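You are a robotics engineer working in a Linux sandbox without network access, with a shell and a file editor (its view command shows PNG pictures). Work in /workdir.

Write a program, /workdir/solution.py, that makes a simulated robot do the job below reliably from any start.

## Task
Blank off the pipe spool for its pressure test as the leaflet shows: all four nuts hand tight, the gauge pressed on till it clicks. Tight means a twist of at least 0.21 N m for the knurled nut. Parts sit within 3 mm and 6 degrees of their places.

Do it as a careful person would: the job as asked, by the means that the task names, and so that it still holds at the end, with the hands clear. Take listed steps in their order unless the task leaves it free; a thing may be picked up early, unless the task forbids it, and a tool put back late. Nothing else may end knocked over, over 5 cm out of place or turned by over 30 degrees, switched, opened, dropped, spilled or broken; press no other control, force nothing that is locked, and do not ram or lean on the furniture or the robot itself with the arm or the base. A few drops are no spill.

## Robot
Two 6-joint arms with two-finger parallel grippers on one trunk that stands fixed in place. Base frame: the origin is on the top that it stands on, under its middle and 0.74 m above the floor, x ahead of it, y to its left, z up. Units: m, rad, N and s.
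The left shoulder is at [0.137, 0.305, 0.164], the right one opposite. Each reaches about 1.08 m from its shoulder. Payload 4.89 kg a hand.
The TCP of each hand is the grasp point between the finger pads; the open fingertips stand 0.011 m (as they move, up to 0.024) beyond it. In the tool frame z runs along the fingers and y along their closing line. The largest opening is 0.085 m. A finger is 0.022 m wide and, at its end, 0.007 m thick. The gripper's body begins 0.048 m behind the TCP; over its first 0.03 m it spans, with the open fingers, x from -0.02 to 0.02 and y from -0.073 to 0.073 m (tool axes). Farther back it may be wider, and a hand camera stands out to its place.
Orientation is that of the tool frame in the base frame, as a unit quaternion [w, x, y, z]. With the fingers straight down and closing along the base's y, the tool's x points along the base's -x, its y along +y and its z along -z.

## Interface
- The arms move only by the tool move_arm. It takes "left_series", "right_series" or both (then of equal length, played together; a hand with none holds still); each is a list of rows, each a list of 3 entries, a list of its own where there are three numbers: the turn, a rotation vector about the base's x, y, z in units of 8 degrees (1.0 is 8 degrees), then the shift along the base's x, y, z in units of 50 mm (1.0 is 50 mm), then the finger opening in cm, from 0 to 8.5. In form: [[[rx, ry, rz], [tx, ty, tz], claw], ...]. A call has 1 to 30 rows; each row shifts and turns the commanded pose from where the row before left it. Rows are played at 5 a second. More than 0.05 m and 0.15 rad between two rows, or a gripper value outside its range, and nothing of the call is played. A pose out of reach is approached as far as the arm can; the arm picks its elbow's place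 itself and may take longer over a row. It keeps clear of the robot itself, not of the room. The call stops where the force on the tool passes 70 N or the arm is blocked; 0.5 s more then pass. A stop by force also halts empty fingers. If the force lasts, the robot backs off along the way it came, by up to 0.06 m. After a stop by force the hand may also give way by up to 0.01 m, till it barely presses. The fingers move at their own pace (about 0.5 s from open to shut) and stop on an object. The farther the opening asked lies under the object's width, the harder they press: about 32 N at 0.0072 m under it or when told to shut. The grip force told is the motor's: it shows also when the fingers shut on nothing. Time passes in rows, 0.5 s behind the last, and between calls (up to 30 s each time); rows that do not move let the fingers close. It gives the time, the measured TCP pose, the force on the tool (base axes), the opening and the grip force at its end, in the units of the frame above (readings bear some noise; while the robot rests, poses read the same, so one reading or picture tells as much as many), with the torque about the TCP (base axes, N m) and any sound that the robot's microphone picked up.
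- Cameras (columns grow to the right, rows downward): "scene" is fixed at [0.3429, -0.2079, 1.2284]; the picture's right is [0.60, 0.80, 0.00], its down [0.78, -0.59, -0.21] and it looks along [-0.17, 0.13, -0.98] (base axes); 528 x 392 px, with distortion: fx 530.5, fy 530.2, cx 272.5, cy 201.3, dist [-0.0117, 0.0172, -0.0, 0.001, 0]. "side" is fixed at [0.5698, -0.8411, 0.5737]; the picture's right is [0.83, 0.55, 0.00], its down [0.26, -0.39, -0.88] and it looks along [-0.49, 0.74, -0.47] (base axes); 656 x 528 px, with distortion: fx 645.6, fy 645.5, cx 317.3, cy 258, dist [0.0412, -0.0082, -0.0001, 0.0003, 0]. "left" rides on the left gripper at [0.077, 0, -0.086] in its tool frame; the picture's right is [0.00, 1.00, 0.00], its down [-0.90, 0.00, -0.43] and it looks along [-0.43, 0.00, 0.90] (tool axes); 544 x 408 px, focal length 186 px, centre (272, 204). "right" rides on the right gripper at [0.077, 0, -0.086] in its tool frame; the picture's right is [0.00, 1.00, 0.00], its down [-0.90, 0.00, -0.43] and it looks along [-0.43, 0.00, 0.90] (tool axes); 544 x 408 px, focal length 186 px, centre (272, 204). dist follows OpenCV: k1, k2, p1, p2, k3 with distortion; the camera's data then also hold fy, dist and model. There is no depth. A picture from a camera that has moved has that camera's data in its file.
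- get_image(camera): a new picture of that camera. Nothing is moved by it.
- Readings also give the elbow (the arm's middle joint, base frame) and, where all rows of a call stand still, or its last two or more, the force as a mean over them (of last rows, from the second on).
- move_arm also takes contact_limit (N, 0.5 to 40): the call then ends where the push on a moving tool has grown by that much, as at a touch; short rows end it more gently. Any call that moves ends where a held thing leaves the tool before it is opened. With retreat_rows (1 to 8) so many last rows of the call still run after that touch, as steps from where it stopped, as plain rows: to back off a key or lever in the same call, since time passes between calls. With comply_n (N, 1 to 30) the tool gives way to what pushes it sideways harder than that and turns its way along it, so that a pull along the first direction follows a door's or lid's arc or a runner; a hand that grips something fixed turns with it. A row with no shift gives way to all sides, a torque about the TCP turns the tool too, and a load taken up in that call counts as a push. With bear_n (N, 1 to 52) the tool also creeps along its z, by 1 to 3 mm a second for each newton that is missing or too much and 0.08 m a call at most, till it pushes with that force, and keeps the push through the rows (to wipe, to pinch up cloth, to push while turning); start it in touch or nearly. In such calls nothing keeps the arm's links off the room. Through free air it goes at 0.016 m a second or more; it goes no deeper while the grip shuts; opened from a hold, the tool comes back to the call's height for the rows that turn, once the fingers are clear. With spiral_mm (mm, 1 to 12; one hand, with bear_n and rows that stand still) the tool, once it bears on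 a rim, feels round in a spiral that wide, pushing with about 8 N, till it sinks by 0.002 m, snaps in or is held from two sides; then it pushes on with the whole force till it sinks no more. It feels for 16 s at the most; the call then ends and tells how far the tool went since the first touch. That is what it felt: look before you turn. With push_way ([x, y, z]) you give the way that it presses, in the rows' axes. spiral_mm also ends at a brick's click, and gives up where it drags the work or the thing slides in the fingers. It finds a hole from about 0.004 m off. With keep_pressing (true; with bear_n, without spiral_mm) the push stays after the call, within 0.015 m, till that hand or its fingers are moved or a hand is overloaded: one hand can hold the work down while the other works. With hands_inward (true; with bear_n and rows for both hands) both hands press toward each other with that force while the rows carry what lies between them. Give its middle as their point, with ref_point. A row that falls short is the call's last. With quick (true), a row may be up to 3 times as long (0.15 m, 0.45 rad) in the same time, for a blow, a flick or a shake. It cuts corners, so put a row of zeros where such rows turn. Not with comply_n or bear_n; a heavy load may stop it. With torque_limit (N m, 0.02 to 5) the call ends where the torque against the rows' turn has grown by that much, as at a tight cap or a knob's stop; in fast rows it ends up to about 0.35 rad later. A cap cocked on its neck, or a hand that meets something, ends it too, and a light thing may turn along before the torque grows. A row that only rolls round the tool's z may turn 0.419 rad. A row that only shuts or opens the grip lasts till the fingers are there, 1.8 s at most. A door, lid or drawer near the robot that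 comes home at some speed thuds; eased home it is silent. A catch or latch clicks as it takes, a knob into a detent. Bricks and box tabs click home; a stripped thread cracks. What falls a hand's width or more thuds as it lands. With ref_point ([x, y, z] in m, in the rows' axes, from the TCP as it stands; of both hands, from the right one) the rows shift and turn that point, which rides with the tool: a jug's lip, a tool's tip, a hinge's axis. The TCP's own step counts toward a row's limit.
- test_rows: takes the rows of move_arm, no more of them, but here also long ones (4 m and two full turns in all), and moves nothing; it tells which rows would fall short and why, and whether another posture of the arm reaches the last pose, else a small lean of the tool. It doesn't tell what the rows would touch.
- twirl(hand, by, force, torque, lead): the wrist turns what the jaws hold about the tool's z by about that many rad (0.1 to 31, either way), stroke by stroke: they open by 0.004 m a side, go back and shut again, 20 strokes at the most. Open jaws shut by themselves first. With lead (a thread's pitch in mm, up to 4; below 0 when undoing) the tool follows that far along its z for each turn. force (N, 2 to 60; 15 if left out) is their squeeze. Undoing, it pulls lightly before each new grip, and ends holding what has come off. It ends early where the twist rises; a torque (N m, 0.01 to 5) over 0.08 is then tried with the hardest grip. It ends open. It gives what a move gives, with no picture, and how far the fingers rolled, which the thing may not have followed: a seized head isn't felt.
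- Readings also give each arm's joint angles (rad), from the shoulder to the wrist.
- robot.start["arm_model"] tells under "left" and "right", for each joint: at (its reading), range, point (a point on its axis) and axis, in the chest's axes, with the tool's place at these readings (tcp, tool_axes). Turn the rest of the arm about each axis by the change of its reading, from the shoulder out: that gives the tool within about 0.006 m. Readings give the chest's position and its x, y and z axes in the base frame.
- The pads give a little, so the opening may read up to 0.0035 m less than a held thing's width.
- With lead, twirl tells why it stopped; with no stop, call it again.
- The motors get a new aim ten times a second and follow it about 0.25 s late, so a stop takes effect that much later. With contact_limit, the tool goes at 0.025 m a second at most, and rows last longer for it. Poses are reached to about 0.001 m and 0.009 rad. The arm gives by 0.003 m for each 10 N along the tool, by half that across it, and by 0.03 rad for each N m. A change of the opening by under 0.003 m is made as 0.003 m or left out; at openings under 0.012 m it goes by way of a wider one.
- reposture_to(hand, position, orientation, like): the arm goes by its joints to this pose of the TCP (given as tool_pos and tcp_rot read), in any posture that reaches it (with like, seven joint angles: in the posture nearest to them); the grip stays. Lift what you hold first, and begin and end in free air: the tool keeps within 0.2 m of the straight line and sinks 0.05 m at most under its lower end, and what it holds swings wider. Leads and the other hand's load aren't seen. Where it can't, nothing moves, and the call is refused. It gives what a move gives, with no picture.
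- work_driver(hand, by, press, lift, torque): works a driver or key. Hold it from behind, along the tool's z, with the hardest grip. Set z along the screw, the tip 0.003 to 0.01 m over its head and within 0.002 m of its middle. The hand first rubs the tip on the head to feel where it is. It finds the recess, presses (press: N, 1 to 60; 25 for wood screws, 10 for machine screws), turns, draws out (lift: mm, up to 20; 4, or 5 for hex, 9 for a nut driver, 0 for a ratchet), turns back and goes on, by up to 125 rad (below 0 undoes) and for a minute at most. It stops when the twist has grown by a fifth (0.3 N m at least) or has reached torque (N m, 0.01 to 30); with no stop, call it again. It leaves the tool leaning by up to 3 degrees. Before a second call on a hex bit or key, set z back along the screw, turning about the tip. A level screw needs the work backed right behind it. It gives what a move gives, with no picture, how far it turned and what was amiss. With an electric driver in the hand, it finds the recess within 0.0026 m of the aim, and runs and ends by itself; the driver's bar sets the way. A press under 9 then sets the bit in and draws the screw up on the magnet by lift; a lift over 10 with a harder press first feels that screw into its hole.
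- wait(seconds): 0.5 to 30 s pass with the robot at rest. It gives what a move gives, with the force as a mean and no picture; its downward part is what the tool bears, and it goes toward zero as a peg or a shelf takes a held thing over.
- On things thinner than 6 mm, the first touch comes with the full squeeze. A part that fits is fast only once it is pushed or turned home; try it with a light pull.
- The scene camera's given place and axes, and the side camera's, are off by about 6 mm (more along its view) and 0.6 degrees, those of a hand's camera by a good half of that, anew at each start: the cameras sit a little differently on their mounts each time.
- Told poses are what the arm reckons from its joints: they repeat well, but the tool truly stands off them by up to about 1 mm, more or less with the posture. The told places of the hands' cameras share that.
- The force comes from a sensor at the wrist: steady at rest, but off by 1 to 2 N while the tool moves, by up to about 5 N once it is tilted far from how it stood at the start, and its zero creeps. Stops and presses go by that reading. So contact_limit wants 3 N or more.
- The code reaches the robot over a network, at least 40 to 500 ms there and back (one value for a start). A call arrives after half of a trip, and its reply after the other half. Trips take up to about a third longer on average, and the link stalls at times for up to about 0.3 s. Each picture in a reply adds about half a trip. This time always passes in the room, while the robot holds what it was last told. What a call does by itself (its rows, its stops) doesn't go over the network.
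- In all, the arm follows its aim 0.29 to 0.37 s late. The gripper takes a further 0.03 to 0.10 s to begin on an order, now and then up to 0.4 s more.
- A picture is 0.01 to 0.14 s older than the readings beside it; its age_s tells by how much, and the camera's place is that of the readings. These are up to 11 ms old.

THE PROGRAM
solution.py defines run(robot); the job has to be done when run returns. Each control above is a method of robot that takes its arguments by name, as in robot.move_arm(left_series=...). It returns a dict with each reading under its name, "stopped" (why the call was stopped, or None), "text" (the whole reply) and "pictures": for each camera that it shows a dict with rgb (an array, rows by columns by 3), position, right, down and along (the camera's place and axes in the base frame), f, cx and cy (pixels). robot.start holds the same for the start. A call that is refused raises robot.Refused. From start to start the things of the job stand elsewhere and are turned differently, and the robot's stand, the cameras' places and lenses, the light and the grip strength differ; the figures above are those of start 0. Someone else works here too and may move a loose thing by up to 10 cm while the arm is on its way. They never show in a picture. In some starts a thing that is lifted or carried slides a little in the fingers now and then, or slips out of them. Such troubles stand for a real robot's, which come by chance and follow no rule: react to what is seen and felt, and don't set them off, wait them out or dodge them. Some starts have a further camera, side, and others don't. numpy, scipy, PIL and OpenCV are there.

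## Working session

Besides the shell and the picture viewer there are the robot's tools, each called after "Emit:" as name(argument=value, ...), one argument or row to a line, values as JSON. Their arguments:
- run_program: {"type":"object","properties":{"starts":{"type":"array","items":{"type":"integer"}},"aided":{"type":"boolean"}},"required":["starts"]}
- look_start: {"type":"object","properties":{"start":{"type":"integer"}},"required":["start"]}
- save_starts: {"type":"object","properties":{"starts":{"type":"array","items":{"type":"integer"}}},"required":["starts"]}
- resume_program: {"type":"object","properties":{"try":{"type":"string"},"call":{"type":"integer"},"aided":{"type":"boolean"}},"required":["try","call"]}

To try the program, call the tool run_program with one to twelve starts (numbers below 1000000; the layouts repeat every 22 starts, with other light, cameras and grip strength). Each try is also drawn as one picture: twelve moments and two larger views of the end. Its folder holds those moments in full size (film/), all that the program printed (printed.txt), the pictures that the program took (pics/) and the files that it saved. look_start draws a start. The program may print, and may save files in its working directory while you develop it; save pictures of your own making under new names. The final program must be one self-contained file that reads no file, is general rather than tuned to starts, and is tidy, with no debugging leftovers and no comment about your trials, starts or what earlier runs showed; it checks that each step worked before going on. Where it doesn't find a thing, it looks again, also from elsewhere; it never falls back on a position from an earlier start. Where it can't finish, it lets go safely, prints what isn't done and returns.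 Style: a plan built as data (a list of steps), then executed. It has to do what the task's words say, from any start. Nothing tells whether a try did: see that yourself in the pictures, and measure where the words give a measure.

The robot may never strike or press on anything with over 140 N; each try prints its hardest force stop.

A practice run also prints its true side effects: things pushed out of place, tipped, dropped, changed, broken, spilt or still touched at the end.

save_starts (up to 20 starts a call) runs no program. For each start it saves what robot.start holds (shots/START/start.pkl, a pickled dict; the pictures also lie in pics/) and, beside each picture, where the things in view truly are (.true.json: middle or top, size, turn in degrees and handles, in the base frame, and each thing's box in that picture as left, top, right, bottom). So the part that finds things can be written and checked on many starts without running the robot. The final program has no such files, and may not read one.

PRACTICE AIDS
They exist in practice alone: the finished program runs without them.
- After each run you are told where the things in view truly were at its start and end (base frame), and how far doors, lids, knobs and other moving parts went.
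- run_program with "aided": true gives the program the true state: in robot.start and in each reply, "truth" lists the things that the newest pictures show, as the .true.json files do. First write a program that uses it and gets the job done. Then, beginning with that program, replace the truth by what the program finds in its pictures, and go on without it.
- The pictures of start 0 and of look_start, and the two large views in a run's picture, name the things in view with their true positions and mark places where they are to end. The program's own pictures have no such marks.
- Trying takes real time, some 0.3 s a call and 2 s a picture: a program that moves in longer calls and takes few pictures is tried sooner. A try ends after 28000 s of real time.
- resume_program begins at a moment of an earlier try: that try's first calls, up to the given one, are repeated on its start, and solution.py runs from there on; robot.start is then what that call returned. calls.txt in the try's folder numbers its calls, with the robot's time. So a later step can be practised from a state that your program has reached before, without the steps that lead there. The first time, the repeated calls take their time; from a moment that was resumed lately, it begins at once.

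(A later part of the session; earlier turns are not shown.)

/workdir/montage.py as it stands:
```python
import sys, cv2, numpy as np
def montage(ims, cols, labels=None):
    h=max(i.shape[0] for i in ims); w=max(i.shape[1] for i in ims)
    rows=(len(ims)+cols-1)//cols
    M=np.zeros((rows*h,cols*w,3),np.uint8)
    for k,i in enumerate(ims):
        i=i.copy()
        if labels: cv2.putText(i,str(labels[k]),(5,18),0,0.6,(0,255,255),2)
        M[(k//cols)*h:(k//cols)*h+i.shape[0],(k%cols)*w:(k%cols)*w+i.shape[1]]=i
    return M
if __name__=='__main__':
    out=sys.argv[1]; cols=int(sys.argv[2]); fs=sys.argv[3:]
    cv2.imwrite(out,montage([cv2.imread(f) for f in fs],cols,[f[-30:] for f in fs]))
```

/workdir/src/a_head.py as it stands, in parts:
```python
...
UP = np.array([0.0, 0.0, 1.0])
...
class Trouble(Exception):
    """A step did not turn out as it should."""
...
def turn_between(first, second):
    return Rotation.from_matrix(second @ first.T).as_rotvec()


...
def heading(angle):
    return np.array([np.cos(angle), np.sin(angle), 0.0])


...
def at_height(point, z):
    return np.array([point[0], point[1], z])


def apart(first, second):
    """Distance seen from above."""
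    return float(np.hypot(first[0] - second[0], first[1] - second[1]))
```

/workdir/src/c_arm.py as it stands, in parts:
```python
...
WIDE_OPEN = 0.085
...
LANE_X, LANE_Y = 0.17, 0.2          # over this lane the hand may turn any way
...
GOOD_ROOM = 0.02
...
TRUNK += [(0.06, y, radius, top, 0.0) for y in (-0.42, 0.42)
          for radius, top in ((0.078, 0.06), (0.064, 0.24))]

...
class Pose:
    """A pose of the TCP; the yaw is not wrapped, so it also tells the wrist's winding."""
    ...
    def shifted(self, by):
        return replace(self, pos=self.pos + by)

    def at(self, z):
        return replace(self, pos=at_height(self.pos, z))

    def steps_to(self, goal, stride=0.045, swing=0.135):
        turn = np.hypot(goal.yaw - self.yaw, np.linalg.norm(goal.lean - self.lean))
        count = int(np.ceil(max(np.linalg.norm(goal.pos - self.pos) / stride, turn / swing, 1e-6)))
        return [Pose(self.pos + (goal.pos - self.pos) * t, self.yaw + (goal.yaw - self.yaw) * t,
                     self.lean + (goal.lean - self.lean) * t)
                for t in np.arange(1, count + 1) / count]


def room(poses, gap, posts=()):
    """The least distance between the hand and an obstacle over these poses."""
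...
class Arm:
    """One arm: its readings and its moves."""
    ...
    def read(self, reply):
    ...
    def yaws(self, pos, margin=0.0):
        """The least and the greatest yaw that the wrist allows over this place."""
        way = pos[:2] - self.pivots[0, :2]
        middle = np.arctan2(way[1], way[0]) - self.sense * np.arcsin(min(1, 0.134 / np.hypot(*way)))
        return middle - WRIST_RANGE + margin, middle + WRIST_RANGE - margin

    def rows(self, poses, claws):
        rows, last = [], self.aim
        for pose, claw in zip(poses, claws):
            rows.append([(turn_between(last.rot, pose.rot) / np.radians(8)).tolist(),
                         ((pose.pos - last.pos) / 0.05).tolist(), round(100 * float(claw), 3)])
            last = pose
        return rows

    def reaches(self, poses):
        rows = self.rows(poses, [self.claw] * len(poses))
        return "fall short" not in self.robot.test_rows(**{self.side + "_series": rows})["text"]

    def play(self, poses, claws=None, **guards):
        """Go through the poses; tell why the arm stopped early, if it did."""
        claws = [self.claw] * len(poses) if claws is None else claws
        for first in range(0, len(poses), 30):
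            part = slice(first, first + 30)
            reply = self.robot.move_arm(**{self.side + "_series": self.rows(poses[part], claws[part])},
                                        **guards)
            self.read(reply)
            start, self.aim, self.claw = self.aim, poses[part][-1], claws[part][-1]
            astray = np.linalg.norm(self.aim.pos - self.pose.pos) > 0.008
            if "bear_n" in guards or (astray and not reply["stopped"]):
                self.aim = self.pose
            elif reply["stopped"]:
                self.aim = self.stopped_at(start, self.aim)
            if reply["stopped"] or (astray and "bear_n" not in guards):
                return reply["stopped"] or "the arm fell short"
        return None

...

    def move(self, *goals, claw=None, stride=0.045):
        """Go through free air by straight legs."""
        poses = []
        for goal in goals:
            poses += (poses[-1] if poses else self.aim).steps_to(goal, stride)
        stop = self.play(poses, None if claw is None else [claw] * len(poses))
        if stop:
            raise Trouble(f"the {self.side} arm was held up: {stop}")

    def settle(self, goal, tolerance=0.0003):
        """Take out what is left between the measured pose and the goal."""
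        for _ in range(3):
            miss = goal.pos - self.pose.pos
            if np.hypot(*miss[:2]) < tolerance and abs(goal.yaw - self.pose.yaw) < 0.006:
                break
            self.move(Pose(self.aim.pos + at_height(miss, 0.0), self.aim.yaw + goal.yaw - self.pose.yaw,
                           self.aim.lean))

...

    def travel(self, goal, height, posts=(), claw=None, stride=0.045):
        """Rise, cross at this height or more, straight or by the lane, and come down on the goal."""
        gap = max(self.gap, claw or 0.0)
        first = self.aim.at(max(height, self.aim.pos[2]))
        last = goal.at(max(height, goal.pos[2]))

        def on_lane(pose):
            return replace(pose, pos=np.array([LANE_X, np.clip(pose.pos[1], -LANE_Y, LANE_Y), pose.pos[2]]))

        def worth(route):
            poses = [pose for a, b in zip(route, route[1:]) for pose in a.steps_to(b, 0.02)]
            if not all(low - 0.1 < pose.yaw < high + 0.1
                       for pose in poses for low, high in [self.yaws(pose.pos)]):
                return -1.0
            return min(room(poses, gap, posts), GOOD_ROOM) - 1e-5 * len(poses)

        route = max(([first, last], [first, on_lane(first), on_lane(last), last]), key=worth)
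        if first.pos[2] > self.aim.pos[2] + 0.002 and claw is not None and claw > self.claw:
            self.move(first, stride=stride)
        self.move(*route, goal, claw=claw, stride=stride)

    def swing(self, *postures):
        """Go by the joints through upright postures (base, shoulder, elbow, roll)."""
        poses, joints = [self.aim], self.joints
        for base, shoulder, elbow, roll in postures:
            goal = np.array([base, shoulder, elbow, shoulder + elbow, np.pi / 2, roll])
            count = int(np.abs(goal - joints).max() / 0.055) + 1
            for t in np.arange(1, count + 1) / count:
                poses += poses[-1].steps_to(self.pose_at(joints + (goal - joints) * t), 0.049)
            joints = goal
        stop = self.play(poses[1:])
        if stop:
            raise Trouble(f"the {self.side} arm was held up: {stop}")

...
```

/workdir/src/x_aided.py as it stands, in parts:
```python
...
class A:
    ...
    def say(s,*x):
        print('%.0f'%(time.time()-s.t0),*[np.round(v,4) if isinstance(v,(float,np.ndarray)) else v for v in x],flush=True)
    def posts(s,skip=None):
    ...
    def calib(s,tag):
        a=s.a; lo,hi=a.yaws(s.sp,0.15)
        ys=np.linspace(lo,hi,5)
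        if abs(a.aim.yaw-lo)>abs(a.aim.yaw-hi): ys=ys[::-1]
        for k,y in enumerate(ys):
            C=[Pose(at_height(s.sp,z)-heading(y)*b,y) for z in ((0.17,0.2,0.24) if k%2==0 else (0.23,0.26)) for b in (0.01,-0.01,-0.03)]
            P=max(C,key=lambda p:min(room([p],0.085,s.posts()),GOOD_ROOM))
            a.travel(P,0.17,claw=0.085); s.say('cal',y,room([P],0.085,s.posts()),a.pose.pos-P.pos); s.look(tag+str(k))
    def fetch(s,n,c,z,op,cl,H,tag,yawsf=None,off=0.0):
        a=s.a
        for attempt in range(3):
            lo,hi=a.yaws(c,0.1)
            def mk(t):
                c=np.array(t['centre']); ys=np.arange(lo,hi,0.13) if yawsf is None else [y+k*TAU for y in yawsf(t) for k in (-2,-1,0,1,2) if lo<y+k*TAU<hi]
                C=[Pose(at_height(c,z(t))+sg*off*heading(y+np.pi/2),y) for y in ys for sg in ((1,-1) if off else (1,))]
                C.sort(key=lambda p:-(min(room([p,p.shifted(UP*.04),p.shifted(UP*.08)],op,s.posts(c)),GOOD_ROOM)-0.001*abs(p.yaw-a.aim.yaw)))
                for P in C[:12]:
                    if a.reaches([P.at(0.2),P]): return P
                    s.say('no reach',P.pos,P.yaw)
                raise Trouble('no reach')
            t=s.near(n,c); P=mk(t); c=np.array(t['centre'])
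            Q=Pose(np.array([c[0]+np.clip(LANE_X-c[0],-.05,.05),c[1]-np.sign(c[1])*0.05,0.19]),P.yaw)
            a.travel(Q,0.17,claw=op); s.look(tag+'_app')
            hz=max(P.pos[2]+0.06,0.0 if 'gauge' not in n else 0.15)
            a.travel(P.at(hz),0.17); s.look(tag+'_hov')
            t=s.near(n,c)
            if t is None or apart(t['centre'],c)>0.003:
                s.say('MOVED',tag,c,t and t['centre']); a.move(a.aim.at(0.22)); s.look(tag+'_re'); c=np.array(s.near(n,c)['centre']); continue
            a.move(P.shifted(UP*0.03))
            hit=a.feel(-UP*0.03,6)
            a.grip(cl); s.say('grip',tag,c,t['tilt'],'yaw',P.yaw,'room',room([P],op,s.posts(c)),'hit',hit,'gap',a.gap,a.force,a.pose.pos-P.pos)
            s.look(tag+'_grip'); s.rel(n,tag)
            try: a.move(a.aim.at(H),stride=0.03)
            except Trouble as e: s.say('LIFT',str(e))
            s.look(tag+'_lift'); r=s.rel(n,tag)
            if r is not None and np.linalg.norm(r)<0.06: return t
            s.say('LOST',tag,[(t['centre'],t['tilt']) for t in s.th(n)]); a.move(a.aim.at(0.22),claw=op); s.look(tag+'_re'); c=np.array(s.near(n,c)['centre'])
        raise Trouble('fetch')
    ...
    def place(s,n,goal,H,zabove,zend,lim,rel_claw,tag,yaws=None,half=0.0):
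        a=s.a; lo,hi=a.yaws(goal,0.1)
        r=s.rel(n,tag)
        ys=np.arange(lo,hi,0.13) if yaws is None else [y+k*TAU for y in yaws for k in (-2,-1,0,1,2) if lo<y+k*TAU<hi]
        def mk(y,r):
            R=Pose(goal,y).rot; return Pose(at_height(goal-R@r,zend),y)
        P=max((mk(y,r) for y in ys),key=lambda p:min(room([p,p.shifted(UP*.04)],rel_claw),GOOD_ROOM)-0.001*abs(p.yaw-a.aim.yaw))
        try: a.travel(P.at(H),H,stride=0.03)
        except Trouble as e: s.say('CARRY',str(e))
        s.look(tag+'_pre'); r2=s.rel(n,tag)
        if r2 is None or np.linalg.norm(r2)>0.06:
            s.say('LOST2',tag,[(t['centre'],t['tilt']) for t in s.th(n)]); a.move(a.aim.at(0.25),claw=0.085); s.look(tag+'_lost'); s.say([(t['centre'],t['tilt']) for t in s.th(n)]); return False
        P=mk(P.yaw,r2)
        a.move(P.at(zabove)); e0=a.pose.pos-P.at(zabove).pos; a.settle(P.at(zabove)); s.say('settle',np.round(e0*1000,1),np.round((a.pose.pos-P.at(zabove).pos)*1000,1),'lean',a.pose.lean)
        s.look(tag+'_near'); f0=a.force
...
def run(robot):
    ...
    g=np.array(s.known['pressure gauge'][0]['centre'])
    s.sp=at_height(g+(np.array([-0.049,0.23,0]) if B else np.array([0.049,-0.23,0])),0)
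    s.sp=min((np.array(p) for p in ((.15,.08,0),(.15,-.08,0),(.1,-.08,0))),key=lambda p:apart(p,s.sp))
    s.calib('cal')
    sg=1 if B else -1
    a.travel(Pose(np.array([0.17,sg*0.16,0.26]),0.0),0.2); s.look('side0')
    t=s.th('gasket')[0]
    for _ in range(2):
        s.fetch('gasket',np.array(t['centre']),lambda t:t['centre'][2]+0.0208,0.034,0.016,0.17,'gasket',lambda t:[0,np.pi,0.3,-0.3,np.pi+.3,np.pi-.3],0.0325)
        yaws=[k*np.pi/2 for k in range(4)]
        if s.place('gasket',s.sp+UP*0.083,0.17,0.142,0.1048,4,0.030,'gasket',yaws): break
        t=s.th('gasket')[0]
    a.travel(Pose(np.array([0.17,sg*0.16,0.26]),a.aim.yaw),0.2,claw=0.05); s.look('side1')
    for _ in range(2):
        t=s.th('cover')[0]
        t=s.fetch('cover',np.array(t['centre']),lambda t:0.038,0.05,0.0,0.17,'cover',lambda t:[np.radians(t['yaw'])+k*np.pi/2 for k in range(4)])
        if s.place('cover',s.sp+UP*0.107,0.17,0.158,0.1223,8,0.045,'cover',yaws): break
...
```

Emit:
run_program(
  starts=[0],
)

```text
start 0: the program ran to its end; ended at 58 s after 44 calls; force stops 0; side effects: none; picture: runs/012_start0/film.png
truly, at the start (base frame, m): fibre gasket middle [0.035, -0.29, 0.018], turned 90.0 degrees; test cover middle [0.206, -0.312, 0.023], turned 111.0 degrees; thick washer middle [0.177, 0.087, 0.021], turned 90.0 degrees; thick washer middle [0.177, 0.149, 0.021], turned 90.0 degrees; thick washer middle [0.177, 0.211, 0.021], turned 90.0 degrees; thick washer middle [0.177, 0.273, 0.021], turned 90.0 degrees; knurled nut middle [0.124, 0.093, 0.02], turned 81.0 degrees; knurled nut middle [0.102, 0.162, 0.02], turned 101.0 degrees; knurled nut middle [0.061, 0.232, 0.02], turned 86.0 degrees; knurled nut middle [0.124, 0.217, 0.02], turned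 63.0 degrees; pressure gauge middle [0.051, 0.15, 0.059], turned 90.0 degrees
truly, at the end (base frame, m): fibre gasket middle [0.035, -0.29, 0.018], turned 90.0 degrees; test cover middle [0.206, -0.312, 0.023], turned 111.0 degrees; thick washer middle [0.177, 0.087, 0.021], turned 90.0 degrees; thick washer middle [0.177, 0.149, 0.021], turned 90.0 degrees; thick washer middle [0.177, 0.211, 0.021], turned 90.0 degrees; thick washer middle [0.177, 0.273, 0.021], turned 90.0 degrees; knurled nut middle [0.124, 0.093, 0.02], turned 81.0 degrees; knurled nut middle [0.102, 0.162, 0.02], turned 101.0 degrees; knurled nut middle [0.061, 0.232, 0.02], turned 86.0 degrees; knurled nut middle [0.124, 0.217, 0.02], turned 63.0 degrees; pressure gauge middle [0.051, 0.15, 0.059], turned 90.0 degrees
first [ 0.3 -0.3 -0.3] 0.0 [ 0.006 -0.002  0.   ]
still [ 0.4 -0.1 -0.2] 0.0 [ 0. -0.  0.]
still [ 0.4 -0.1 -0.3] 0.0 [ 0. -0.  0.]
still [ 0.4 -0.1 -0.3] 0.0 [ 0. -0.  0.]
down [ 0.3 -0.5  0.2] 0.0 [ 0.     0.002 -0.   ]
up [-0.2 -0.6  0.2] 0.0 [ 0.002 -0.002  0.   ]
down [-0.2  0.1  0. ] 0.0 [ 0.     0.002 -0.   ]
up [-0.1 -0.4  0.4] 0.0 [ 0.002 -0.002  0.   ]
down [ 0.6 -0.1  0.1] 0.0 [ 0.     0.002 -0.   ]
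up [ 0.1 -0.4 -0.3] 0.0 [ 0.002 -0.002  0.   ]
down [-0.6  0.  -0.3] 0.0 [ 0.     0.002 -0.   ]
up [-0.4 -0.2 -0.1] 0.0 [ 0.002 -0.002  0.   ]
turn [-0.4  0.1 -0.5] -0.003 [-0.0032 -0.0024  0.    ]
back [-0.1  0.2 -0.2] 0.002 [ 0.006  0.002 -0.   ]
turn [ 0.5  0.2 -0.1] 0.0026 [-0.0048 -0.0036  0.    ]
back [ 0.1 -0.5 -0.7] 0.0 [ 0.    -0.004  0.   ]
turn [-0.3  0.  -0.2] 0.0026 [-0.0016 -0.0012  0.    ]
back [ 0.4 -0.2 -0.2] 0.0 [ 0.    -0.002  0.   ]
+x [ 0.1 -0.1 -0.1] 0.0 [ 0.002 -0.002  0.   ]
+x [-0.3 -0.1 -0.1] 0.0 [ 0.002 -0.002  0.   ]
+x [ 0.1 -0.6 -0.4] 0.0 [ 0.002 -0.002  0.   ]
+x [-0.   0.2 -0.3] 0.002 [ 0.    -0.002  0.   ]
+x [-0.4  0.1 -0.2] 0.0 [ 0.002 -0.002  0.   ]
+x [-0.1 -0.6 -0.2] 0.0 [ 0.002 -0.002  0.   ]
-x [-0.4 -0.1 -0.3] 0.0 [ 0.    -0.002  0.   ]
-x [-0.  -0.1 -0.3] 0.0 [ 0.002 -0.002  0.   ]
-x [ 0.4 -0.1 -0.3] 0.0 [ 0.002 -0.002  0.   ]
-x [-0.3 -0.2 -0.4] 0.002 [ 0.002 -0.002  0.   ]
-x [ 0.2 -0.2 -0.4] 0.0 [ 0.002 -0.002  0.   ]
-x [ 0.6 -0.2 -0.4] 0.0 [ 0.002 -0.002  0.   ]
feel [-0.3  0.2 -0.1] 0.0 [ 0.    -0.002  0.   ]
up [-0.2  0.4 -0.4] 0.0 [ 0.002 -0.002  0.   ]
feel [ 0.   0.3 -0.5] 0.0 [ 0.    -0.002  0.   ]
up [-0.2  0.2 -0.4] 0.0 [ 0.002 -0.002  0.   ]
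feel [-0.5  0.  -0.1] 0.0 [ 0.    -0.002  0.   ]
up [-0.4 -0.1 -0.6] 0.0 [ 0.002 -0.002  0.   ]
grip [-0.4 -0.1  0.2] 0.0 [ 0.002 -0.002  0.   ]
grip [-0.4 -0.1  0.2] 0.0 [ 0.002 -0.002  0.   ]
grip [-0.4 -0.1  0.2] 0.0 [ 0.002 -0.002  0.   ]
grip [-0.4 -0.1  0.2] 0.0 [ 0.002 -0.002  0.   ]
grip [-0.4 -0.1  0.2] 0.0 [ 0.002 -0.002  0.   ]
grip [-0.4 -0.1  0.2] 0.0 [ 0.002 -0.002  0.   ]
right hand would fall short: row 1, 2 (row 1: the arm would meet the other arm; short by 0.108 m and 0.0 rad; no clear posture reaches the last pose from here; it does with the tool turned by [0.192, -0.192, 0.0] rad about the base axes)
right hand would fall short: row 1, 2, 3 (row 1: the arm would meet the other arm; short by 0.034 m and 0.0 rad; no clear posture reaches the last pose from here; it does with the tool turned by [0.192, -0.192, 0.0] rad about the base axes)
```

```bash
cd /workdir && cat runs/011_start0/pics/009_left.json | tr -d '\n '; echo; cat > src/x_t1.py <<'EOF'
def run(robot):
    a=Arm(robot,'left'); print(a.pose,a.joints)
    for p in ((0.035,-0.2575),(0.035,-0.3225),(0.0675,-0.29),(0.0025,-0.29),(0.058,-0.267)):
      for y in (0.0,-0.8,-1.57,-2.35,-3.0,0.8,1.57):
        P=Pose(np.array([*p,0.0388]),y)
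        print(p,y,round(room([P],0.034),3),robot.test_rows(left_series=a.rows([P.at(0.2),P.at(0.1),P],[0.034]*3))['text'][:230])
EOF
cat src/a_head.py src/c_arm.py src/x_t1.py > solution.py; cat runs/011_start0/calls.txt | sed -n 18,24p; grep -h -A12 "def run" runs/005_start0/solution.py | head -60; cut -c1-200 runs/005_start0/printed.txt | head -60
```

```text
18 43.5 s move_arm
19 43.6 s get_image
20 50.4 s move_arm
21 51.5 s move_arm
22 51.6 s get_image
23 51.7 s test_rows
24 51.8 s test_rows
def run(robot):
    b=Bot(robot); b.k={h:Kin(robot.start,h) for h in ('left','right')}
    T=robot.start['truth']
    g=[t for t in T if 'gasket' in t['name']][0]['centre']; sg=np.sign(g[1])
    for h,o in (('left','right'),('right','left')):
        park(b,o)
        if h=='right': unpark(b,h)
        else:
            q=joints(b,h); goq(b,h,[qdown(q[0],0,1.2,q[5]),qdown(0.6,0,1.2,0.6)])
        m=-1 if h=='left' else 1
        b.go(h,(0.3,0,0.38),down(90*m))
        snap(b,h,h+'_over'); snap(b,'scene',h+'_scene')
        if 'side' in robot.start['pictures']: snap(b,'side',h+'_side')
goq right [-0.005 -0.003  0.003  0.    -0.005 -0.002] None 16.0 ["right joints allow a turn about the tool's z of: [2.967, -2.967]", '']
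goq left [ 0.004 -0.002  0.003  0.003  0.003  0.004] None 22.1 ["left joints allow a turn about the tool's z of: [3.665, -2.443]", '']
go left [0.3  0.   0.38] err [ 0.0007 -0.0004 -0.0002] 0.0053 None [0.77, -0.058, 0.0, 1.541, 1.48, 1.569, -0.803] [0.1, 0.7, 0.9] 25.2
left fibre gasket [0.035, -0.29, 0.018] ['row 2, 3 (row 2: the arm would meet the other arm; short by 0.021 m and 0.14 rad', 'ok', 'row 2, 3 (row 2: the arm would meet the other arm; short by 0.022 m 
left test cover [0.206, -0.312, 0.023] ['ok', 'ok', 'ok']
left thick washer [0.177, 0.087, 0.021] ['ok', 'ok', 'ok']
left thick washer [0.177, 0.149, 0.021] ['ok', 'ok', 'ok']
left thick washer [0.177, 0.211, 0.021] ["row 3 (row 3: the arm would meet the robot's body; short by 0.004 m and 0.0 rad;", "row 3 (row 3: the arm would meet the robot's body; short by 0.005 m and 0.
left thick washer [0.177, 0.273, 0.021] ["row 3 (row 3: the arm would meet the robot's body; short by 0.117 m and 0.0 rad;", "row 2, 3 (row 2: the arm would meet the robot's body; short by 0.018 m and
left knurled nut [0.124, 0.093, 0.02] ['ok', 'ok', 'ok']
left knurled nut [0.102, 0.162, 0.02] ['ok', 'ok', 'ok']
left knurled nut [0.061, 0.232, 0.02] ["row 3 (row 3: the arm would meet the robot's body; short by 0.116 m and 0.0 rad;", "row 3 (row 3: the arm would meet the robot's body; short by 0.126 m and 0.0 
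left knurled nut [0.124, 0.217, 0.02] ["row 3 (row 3: the arm would meet the robot's body; short by 0.027 m and 0.0 rad;", "row 3 (row 3: the arm would meet the robot's body; short by 0.029 m and 0.0 
left pressure gauge [0.051, 0.15, 0.059] ['ok', 'ok', 'ok']
goq left [-0.002  0.003 -0.009 -0.007 -0.002  0.007] None 44.2 ["left joints allow a turn about the tool's z of: [2.967, -2.967]", '']
goq right [ 0.     0.     0.001 -0.001 -0.002  0.002] None 56.0 ["right joints allow a turn about the tool's z of: [2.443, -3.665]", '']
go right [0.3  0.   0.38] err [-0.0003 -0.0002 -0.0007] 0.0049 None [0.771, -0.065, 0.0, 1.552, 1.492, 1.571, -0.803] [0.5, -0.1, 0.2] 59.1
right fibre gasket [0.035, -0.29, 0.018] ["row 2, 3 (row 2: the arm would meet the robot's body; short by 0.086 m and 0.541", "row 2, 3 (row 2: the arm would meet the robot's body; short by 0.121 m an
right test cover [0.206, -0.312, 0.023] ["row 3 (row 3: the arm would meet the robot's body; short by 0.122 m and 0.0 rad;", "row 2, 3 (row 2: the arm would meet the robot's body; short by 0.024 m and
right thick washer [0.177, 0.087, 0.021] ['ok', 'ok', 'ok']
right thick washer [0.177, 0.149, 0.021] ['ok', 'ok', 'ok']
right thick washer [0.177, 0.211, 0.021] ['ok', 'ok', 'ok']
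right thick washer [0.177, 0.273, 0.021] ['ok', 'ok', 'ok']
right knurled nut [0.124, 0.093, 0.02] ['ok', 'ok', 'ok']
right knurled nut [0.102, 0.162, 0.02] ['ok', 'ok', 'ok']
right knurled nut [0.061, 0.232, 0.02] ['ok', 'ok', 'ok']
right knurled nut [0.124, 0.217, 0.02] ['ok', 'ok', 'ok']
right pressure gauge [0.051, 0.15, 0.059] ['ok', 'ok', 'ok']cat: runs/011_start0/pics/009_left.json: No such file or directory
```

Emit:
resume_program(
  try="runs/011_start0",
  call=21,
  aided=true,
)

```text
start 0: the program ran to its end; ended at 54 s after 35 calls; force stops 0; side effects: none; picture: runs/013_start0/film.png
truly, at the start (base frame, m): fibre gasket middle [0.035, -0.29, 0.018], turned 90.0 degrees; test cover middle [0.206, -0.312, 0.023], turned 111.0 degrees; thick washer middle [0.177, 0.087, 0.021], turned 90.0 degrees; thick washer middle [0.177, 0.149, 0.021], turned 90.0 degrees; thick washer middle [0.177, 0.211, 0.021], turned 90.0 degrees; thick washer middle [0.177, 0.273, 0.021], turned 90.0 degrees; knurled nut middle [0.124, 0.093, 0.02], turned 81.0 degrees; knurled nut middle [0.102, 0.162, 0.02], turned 101.0 degrees; knurled nut middle [0.061, 0.232, 0.02], turned 86.0 degrees; knurled nut middle [0.124, 0.217, 0.02], turned 63.0 degrees; pressure gauge middle [0.051, 0.15, 0.059], turned 90.0 degrees
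truly, at the end (base frame, m): fibre gasket middle [0.035, -0.29, 0.018], turned 90.0 degrees; test cover middle [0.206, -0.312, 0.023], turned 111.0 degrees; thick washer middle [0.177, 0.087, 0.021], turned 90.0 degrees; thick washer middle [0.177, 0.149, 0.021], turned 90.0 degrees; thick washer middle [0.177, 0.211, 0.021], turned 90.0 degrees; thick washer middle [0.177, 0.273, 0.021], turned 90.0 degrees; knurled nut middle [0.124, 0.093, 0.02], turned 81.0 degrees; knurled nut middle [0.102, 0.162, 0.02], turned 101.0 degrees; knurled nut middle [0.061, 0.232, 0.02], turned 86.0 degrees; knurled nut middle [0.124, 0.217, 0.02], turned 63.0 degrees; pressure gauge middle [0.051, 0.15, 0.059], turned 90.0 degrees; leaflet middle [-0.215, -0.197, 0.133], turned 73.0 degrees
9) 0.8 -0.005 left hand would fall short: row 3 (row 3: the arm would meet the other arm; short by 0.051 m and 0.0 rad; no clear posture reaches the last pose from here)
(0.0675, -0.29) 1.57 -0.043 left hand would fall short: row 2, 3 (row 2: the arm would meet the other arm; short by 0.058 m and 0.0 rad; no clear posture reaches the last pose from here; it does with the tool turned by [-0.367, -0.367, 0.0] rad about the bas
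(0.0025, -0.29) 0.0 0.008 left hand would fall short: row 2, 3 (row 2: the arm would meet the other arm; short by 0.041 m and 0.0 rad; no clear posture reaches the last pose from here)
(0.0025, -0.29) -0.8 0.025 every row is in reach
(0.0025, -0.29) -1.57 0.032 every row is in reach
(0.0025, -0.29) -2.35 0.017 left hand would fall short: row 2, 3 (row 2: the arm would meet the other arm; short by 0.045 m and 0.0 rad; no clear posture reaches the last pose from here)
(0.0025, -0.29) -3.0 0.016 left hand would fall short: row 2, 3 (row 2: the arm would meet the other arm; short by 0.05 m and 0.0 rad; no clear posture reaches the last pose from here)
(0.0025, -0.29) 0.8 0.017 left hand would fall short: row 2, 3 (row 2: the arm would meet the other arm; short by 0.044 m and 0.0 rad; no clear posture reaches the last pose from here)
(0.0025, -0.29) 1.57 -0.017 left hand would fall short: row 2, 3 (row 2: the arm would meet the other arm; short by 0.016 m and 0.0 rad; no clear posture reaches the last pose from here; it does with the tool turned by [-0.262, 0.0, 0.0] rad about the base a
(0.058, -0.267) 0.0 0.024 left hand would fall short: row 3 (row 3: the arm would meet the robot's body; short by 0.043 m and 0.0 rad; no clear posture reaches the last pose from here; it does with the tool turned by [-0.524, 0.0, 0.0] rad about the base a
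(0.058, -0.267) -0.8 0.037 every row is in reach
(0.058, -0.267) -1.57 0.042 every row is in reach
(0.058, -0.267) -2.35 0.036 every row is in reach
(0.058, -0.267) -3.0 0.025 left hand would fall short: row 2, 3 (row 2: the arm would meet the other arm; short by 0.016 m and 0.0 rad; no clear posture reaches the last pose from here; it does with the tool turned by [-0.262, -0.035, 0.0] rad about the bas
(0.058, -0.267) 0.8 0.019 every row is in reach
(0.058, -0.267) 1.57 -0.021 left hand would fall short: row 2, 3 (row 2: the arm would meet the other arm; short by 0.02 m and 0.0 rad; no clear posture reaches the last pose from here; it does with the tool turned by [-0.192, -0.192, 0.0] rad about the base
```

```bash
cd /workdir && cut -c1-150 runs/013_start0/printed.txt | sed 's/left hand would fall short//; s/the arm would meet//'; ls runs/011_start0/pics | head -3; cat runs/011_start0/pics/$(ls runs/011_start0/pics | head -1) | tr -d '\n '; python montage.py v/a.png 3 $(ls runs/011_start0/pics/*.png)
```

```text
Pose(pos=array([ 0.1712, -0.1579,  0.2595]), yaw=np.float64(0.001999999333333724), lean=array([ 1.99999733e-03,  1.99999733e-06, -0.00000000e+00])) [1
(0.035, -0.2575) 0.0 0.033 : row 3 (row 3:  the robot's body; short by 0.009 m and 0.0 rad; no clear postu
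(0.035, -0.2575) -0.8 0.052 every row is in reach
(0.035, -0.2575) -1.57 0.052 every row is in reach
(0.035, -0.2575) -2.35 0.044 every row is in reach
(0.035, -0.2575) -3.0 0.035 : row 3 (row 3:  the robot's body; short by 0.009 m and 0.0 rad; no clear post
(0.035, -0.2575) 0.8 0.04 every row is in reach
(0.035, -0.2575) 1.57 -0.008 : row 3 (row 3:  the other arm; short by 0.05 m and 0.0 rad; no clear posture
(0.035, -0.3225) 0.0 -0.023 : row 1, 2, 3 (row 1:  the other arm; short by 0.029 m and 0.0 rad; no clear p
(0.035, -0.3225) -0.8 -0.006 : row 2, 3 (row 2:  the other arm; short by 0.075 m and 0.0 rad; no clear pos
(0.035, -0.3225) -1.57 -0.006 : row 2, 3 (row 2:  the other arm; short by 0.051 m and 0.0 rad; no clear po
(0.035, -0.3225) -2.35 -0.016 : row 1, 2, 3 (row 1:  the other arm; short by 0.013 m and 0.14 rad; no clea
(0.035, -0.3225) -3.0 -0.024 : row 1, 2, 3 (row 1:  the other arm; short by 0.026 m and 0.349 rad; no clea
(0.035, -0.3225) 0.8 -0.015 : row 1, 2, 3 (row 1:  the other arm; short by 0.02 m and 0.07 rad; no clear p
(0.035, -0.3225) 1.57 -0.063 : row 2, 3 (row 2:  the other arm; short by 0.071 m and 0.0 rad; no clear pos
(0.0675, -0.29) 0.0 0.003 : row 2, 3 (row 2:  the other arm; short by 0.086 m and 0.0 rad; no clear postur
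(0.0675, -0.29) -0.8 0.014 : row 3 (row 3:  the robot's body; short by 0.051 m and 0.0 rad; no clear postu
(0.0675, -0.29) -1.57 0.022 : row 3 (row 3:  the other arm; short by 0.042 m and 0.0 rad; no clear posture
(0.0675, -0.29) -2.35 0.017 : row 3 (row 3:  the robot's body; short by 0.05 m and 0.0 rad; no clear postu
(0.0675, -0.29) -3.0 0.004 : row 2, 3 (row 2:  the other arm; short by 0.088 m and 0.0 rad; no clear postu
(0.0675, -0.29) 0.8 -0.005 : row 3 (row 3:  the other arm; short by 0.051 m and 0.0 rad; no clear posture 
(0.0675, -0.29) 1.57 -0.043 : row 2, 3 (row 2:  the other arm; short by 0.058 m and 0.0 rad; no clear post
(0.0025, -0.29) 0.0 0.008 : row 2, 3 (row 2:  the other arm; short by 0.041 m and 0.0 rad; no clear postur
(0.0025, -0.29) -0.8 0.025 every row is in reach
(0.0025, -0.29) -1.57 0.032 every row is in reach
(0.0025, -0.29) -2.35 0.017 : row 2, 3 (row 2:  the other arm; short by 0.045 m and 0.0 rad; no clear post
(0.0025, -0.29) -3.0 0.016 : row 2, 3 (row 2:  the other arm; short by 0.05 m and 0.0 rad; no clear postur
(0.0025, -0.29) 0.8 0.017 : row 2, 3 (row 2:  the other arm; short by 0.044 m and 0.0 rad; no clear postur
(0.0025, -0.29) 1.57 -0.017 : row 2, 3 (row 2:  the other arm; short by 0.016 m and 0.0 rad; no clear post
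(0.058, -0.267) 0.0 0.024 : row 3 (row 3:  the robot's body; short by 0.043 m and 0.0 rad; no clear postur
(0.058, -0.267) -0.8 0.037 every row is in reach
(0.058, -0.267) -1.57 0.042 every row is in reach
(0.058, -0.267) -2.35 0.036 every row is in reach
(0.058, -0.267) -3.0 0.025 : row 2, 3 (row 2:  the other arm; short by 0.016 m and 0.0 rad; no clear postu
(0.058, -0.267) 0.8 0.019 every row is in reach
(0.058, -0.267) 1.57 -0.021 : row 2, 3 (row 2:  the other arm; short by 0.02 m and 0.0 rad; no clear postu
000_left.json
000_left.png
000_right.json
{"position":[0.4663,0.5817,0.4709],"right":[-0.0003,1.0,0.0],"down":[0.9028,0.0003,0.43],"along":[0.43,0.0002,-0.9028],"f":186.1,"cx":272.0,"cy":204.0,"age_s":0.039}
```

View /workdir/v/a.png

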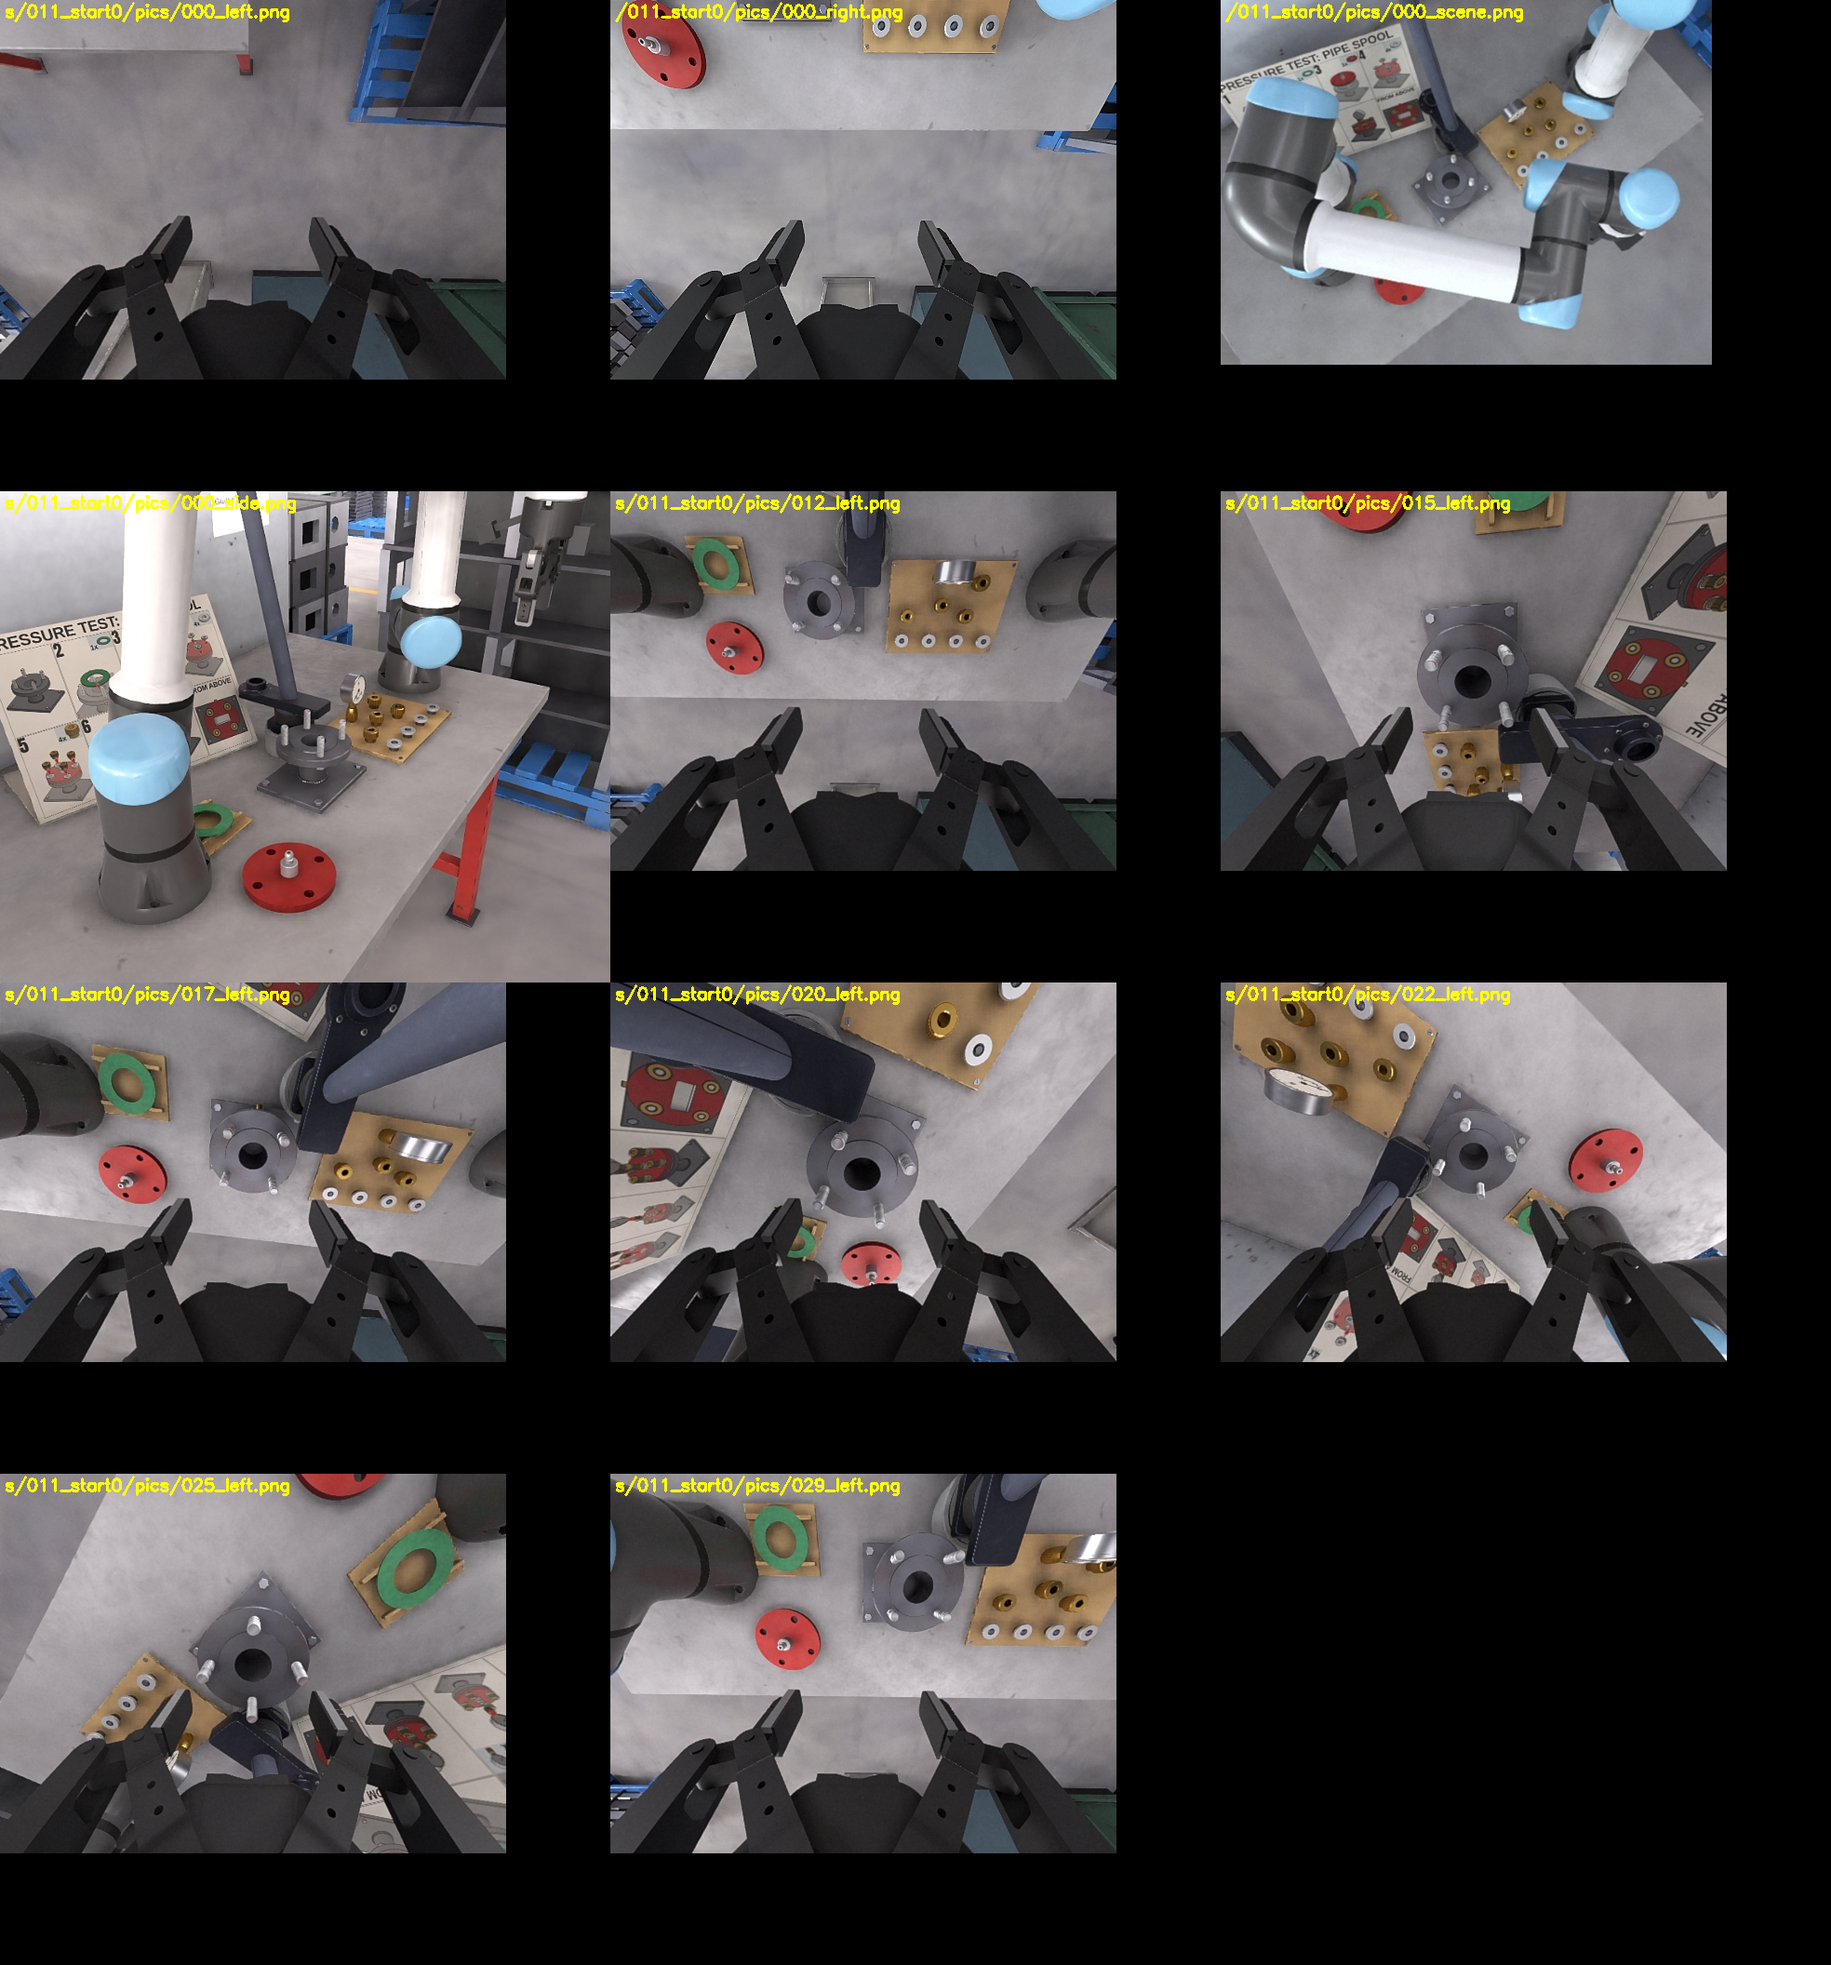

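```bash
cd /workdir && python - <<'EOF'
import re
s=open('src/c_arm.py').read()
old=s[s.index("    def rows(self, poses, claws):"):s.index("    def play(self")]
new='''    def rows(self, poses, claws):
        rows, last = [], self.aim
        for pose, claw in zip(poses, claws):
            rows.append([(turn_between(last.rot, pose.rot) / np.radians(8)).tolist(),
                         ((pose.pos - last.pos) / 0.05).tolist(), round(100 * float(claw), 3)])
            last = pose
        return rows

    def path(self, goals, stride=0.045, swing=0.135):
        return [pose for a, b in zip([self.aim, *goals], goals) for pose in a.steps_to(b, stride, swing)]

    def reaches(self, goals):
        poses = self.path(goals, 0.2, 0.9)[:30]
        reply = self.robot.test_rows(**{self.side + "_series": self.rows(poses, [self.claw] * len(poses))})
        return "fall short" not in reply["text"]

'''
s=s.replace(old,new)
old=s[s.index("    def move(self, *goals"):s.index("    def settle(self")]
new='''    def move(self, *goals, claw=None, stride=0.045):
        """Go through free air by straight legs."""
        poses = self.path(goals, stride)
        stop = self.play(poses, None if claw is None else [claw] * len(poses))
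        if stop:
            raise Trouble(f"the {self.side} arm was held up: {stop}")
        miss, twist = self.pose.pos - self.aim.pos, self.pose.yaw - self.aim.yaw
        tilt = self.pose.lean - self.aim.lean
        self.aim = Pose(self.aim.pos + miss - 0.7 * np.clip(miss, -0.0007, 0.0007),
                        self.aim.yaw + twist - 0.8 * np.clip(twist, -0.008, 0.008),
                        self.aim.lean + tilt - 0.8 * np.clip(tilt, -0.008, 0.008))

'''
s=s.replace(old,new)
old=s[s.index("    def travel(self"):s.index("    def swing(self")]
new='''    def route(self, goal, height, posts=(), gap=WIDE_OPEN):
        """Up, across at this height or more (straight or by the lane) and down; None if none is free."""
        def on_lane(pose):
            return replace(pose, pos=np.array([LANE_X, np.clip(pose.pos[1], -LANE_Y, LANE_Y), pose.pos[2]]))

        def worth(legs):
            poses = [pose for a, b in zip(legs[:-2], legs[1:-1]) for pose in a.steps_to(b, 0.02)]
            if not all(low - 0.1 < pose.yaw < high + 0.1
                       for pose in poses for low, high in [self.yaws(pose.pos)]):
                return -1.0
            return min(room(poses, gap, posts), GOOD_ROOM) - 1e-4 * len(self.path(legs))

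        routes = []
        for level in (height, height + 0.1):
            first, last = self.aim.at(max(level, self.aim.pos[2])), goal.at(max(level, goal.pos[2]))
            routes += [[first, last, goal], [first, on_lane(first), on_lane(last), last, goal]]
        rated = sorted(((worth(legs), legs) for legs in routes), key=lambda pair: -pair[0])
        return next((legs for value, legs in rated if value > -0.005 and self.reaches(legs)), None)

    def travel(self, goal, height, posts=(), claw=None, stride=0.045):
        legs = self.route(goal, height, posts, max(self.gap, claw or 0.0))
        if legs is None:
            raise Trouble(f"the {self.side} arm finds no free way")
        if legs[0].pos[2] > self.aim.pos[2] + 0.01 and claw is not None and claw > self.claw:
            self.move(legs[0], stride=stride)
        self.move(*legs, claw=claw, stride=stride)

'''
s=s.replace(old,new)
s=s.replace("((0.078, 0.06), (0.064, 0.24))","((0.09, 0.06), (0.08, 0.25))")
open('src/c_arm.py','w').write(s)
s=open('src/x_aided.py').read()
s=s.replace("if a.reaches([P.at(0.2),P]): return P","if a.route(P,0.17,(),op): return P")
s=s.replace("lambda t:[0,np.pi,0.3,-0.3,np.pi+.3,np.pi-.3],0.0325)","lambda t:[k*np.pi/2+d for k in range(4) for d in (0,-.2,.2)],0.0335)")
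s=s.replace("t['centre'][2]+0.0208,0.034,0.016","t['centre'][2]+0.020,0.034,0.015")
s=s.replace("P=max(C,key=lambda p:min(room([p],0.085,s.posts()),GOOD_ROOM))\n","C.sort(key=lambda p:-min(room([p],0.085,s.posts()),GOOD_ROOM)); P=next(p for p in C if a.route(p,0.17))\n")
s=s.replace("""P=max((mk(y,r) for y in ys),key=lambda p:min(room([p,p.shifted(UP*.04)],rel_claw),GOOD_ROOM)-0.001*abs(p.yaw-a.aim.yaw))""","""C=sorted((mk(y,r) for y in ys),key=lambda p:-(min(room([p,p.shifted(UP*.04)],rel_claw),GOOD_ROOM)-0.001*abs(p.yaw-a.aim.yaw)))
        for P in C:
            if a.route(P,H,(),rel_claw): break
            s.say('no reach',P.pos,P.yaw)""")
s=s.replace("""            Q=Pose(np.array([c[0]+np.clip(LANE_X-c[0],-.05,.05),c[1]-np.sign(c[1])*0.05,0.19]),P.yaw)
""","""            Q=next(q for q in [Pose(at_height(c+0.05*heading(P.yaw+d),0.19),P.yaw) for d in sorted((1.57,-1.57,2.3,-2.3),key=lambda d:apart(c+0.05*heading(P.yaw+d),(LANE_X,0)))]+[P.at(0.19)] if a.route(q,0.17))
""")
open('src/x_aided.py','w').write(s)
EOF
cat src/a_head.py src/c_arm.py src/x_aided.py > solution.py
```

```text
(no output)
```

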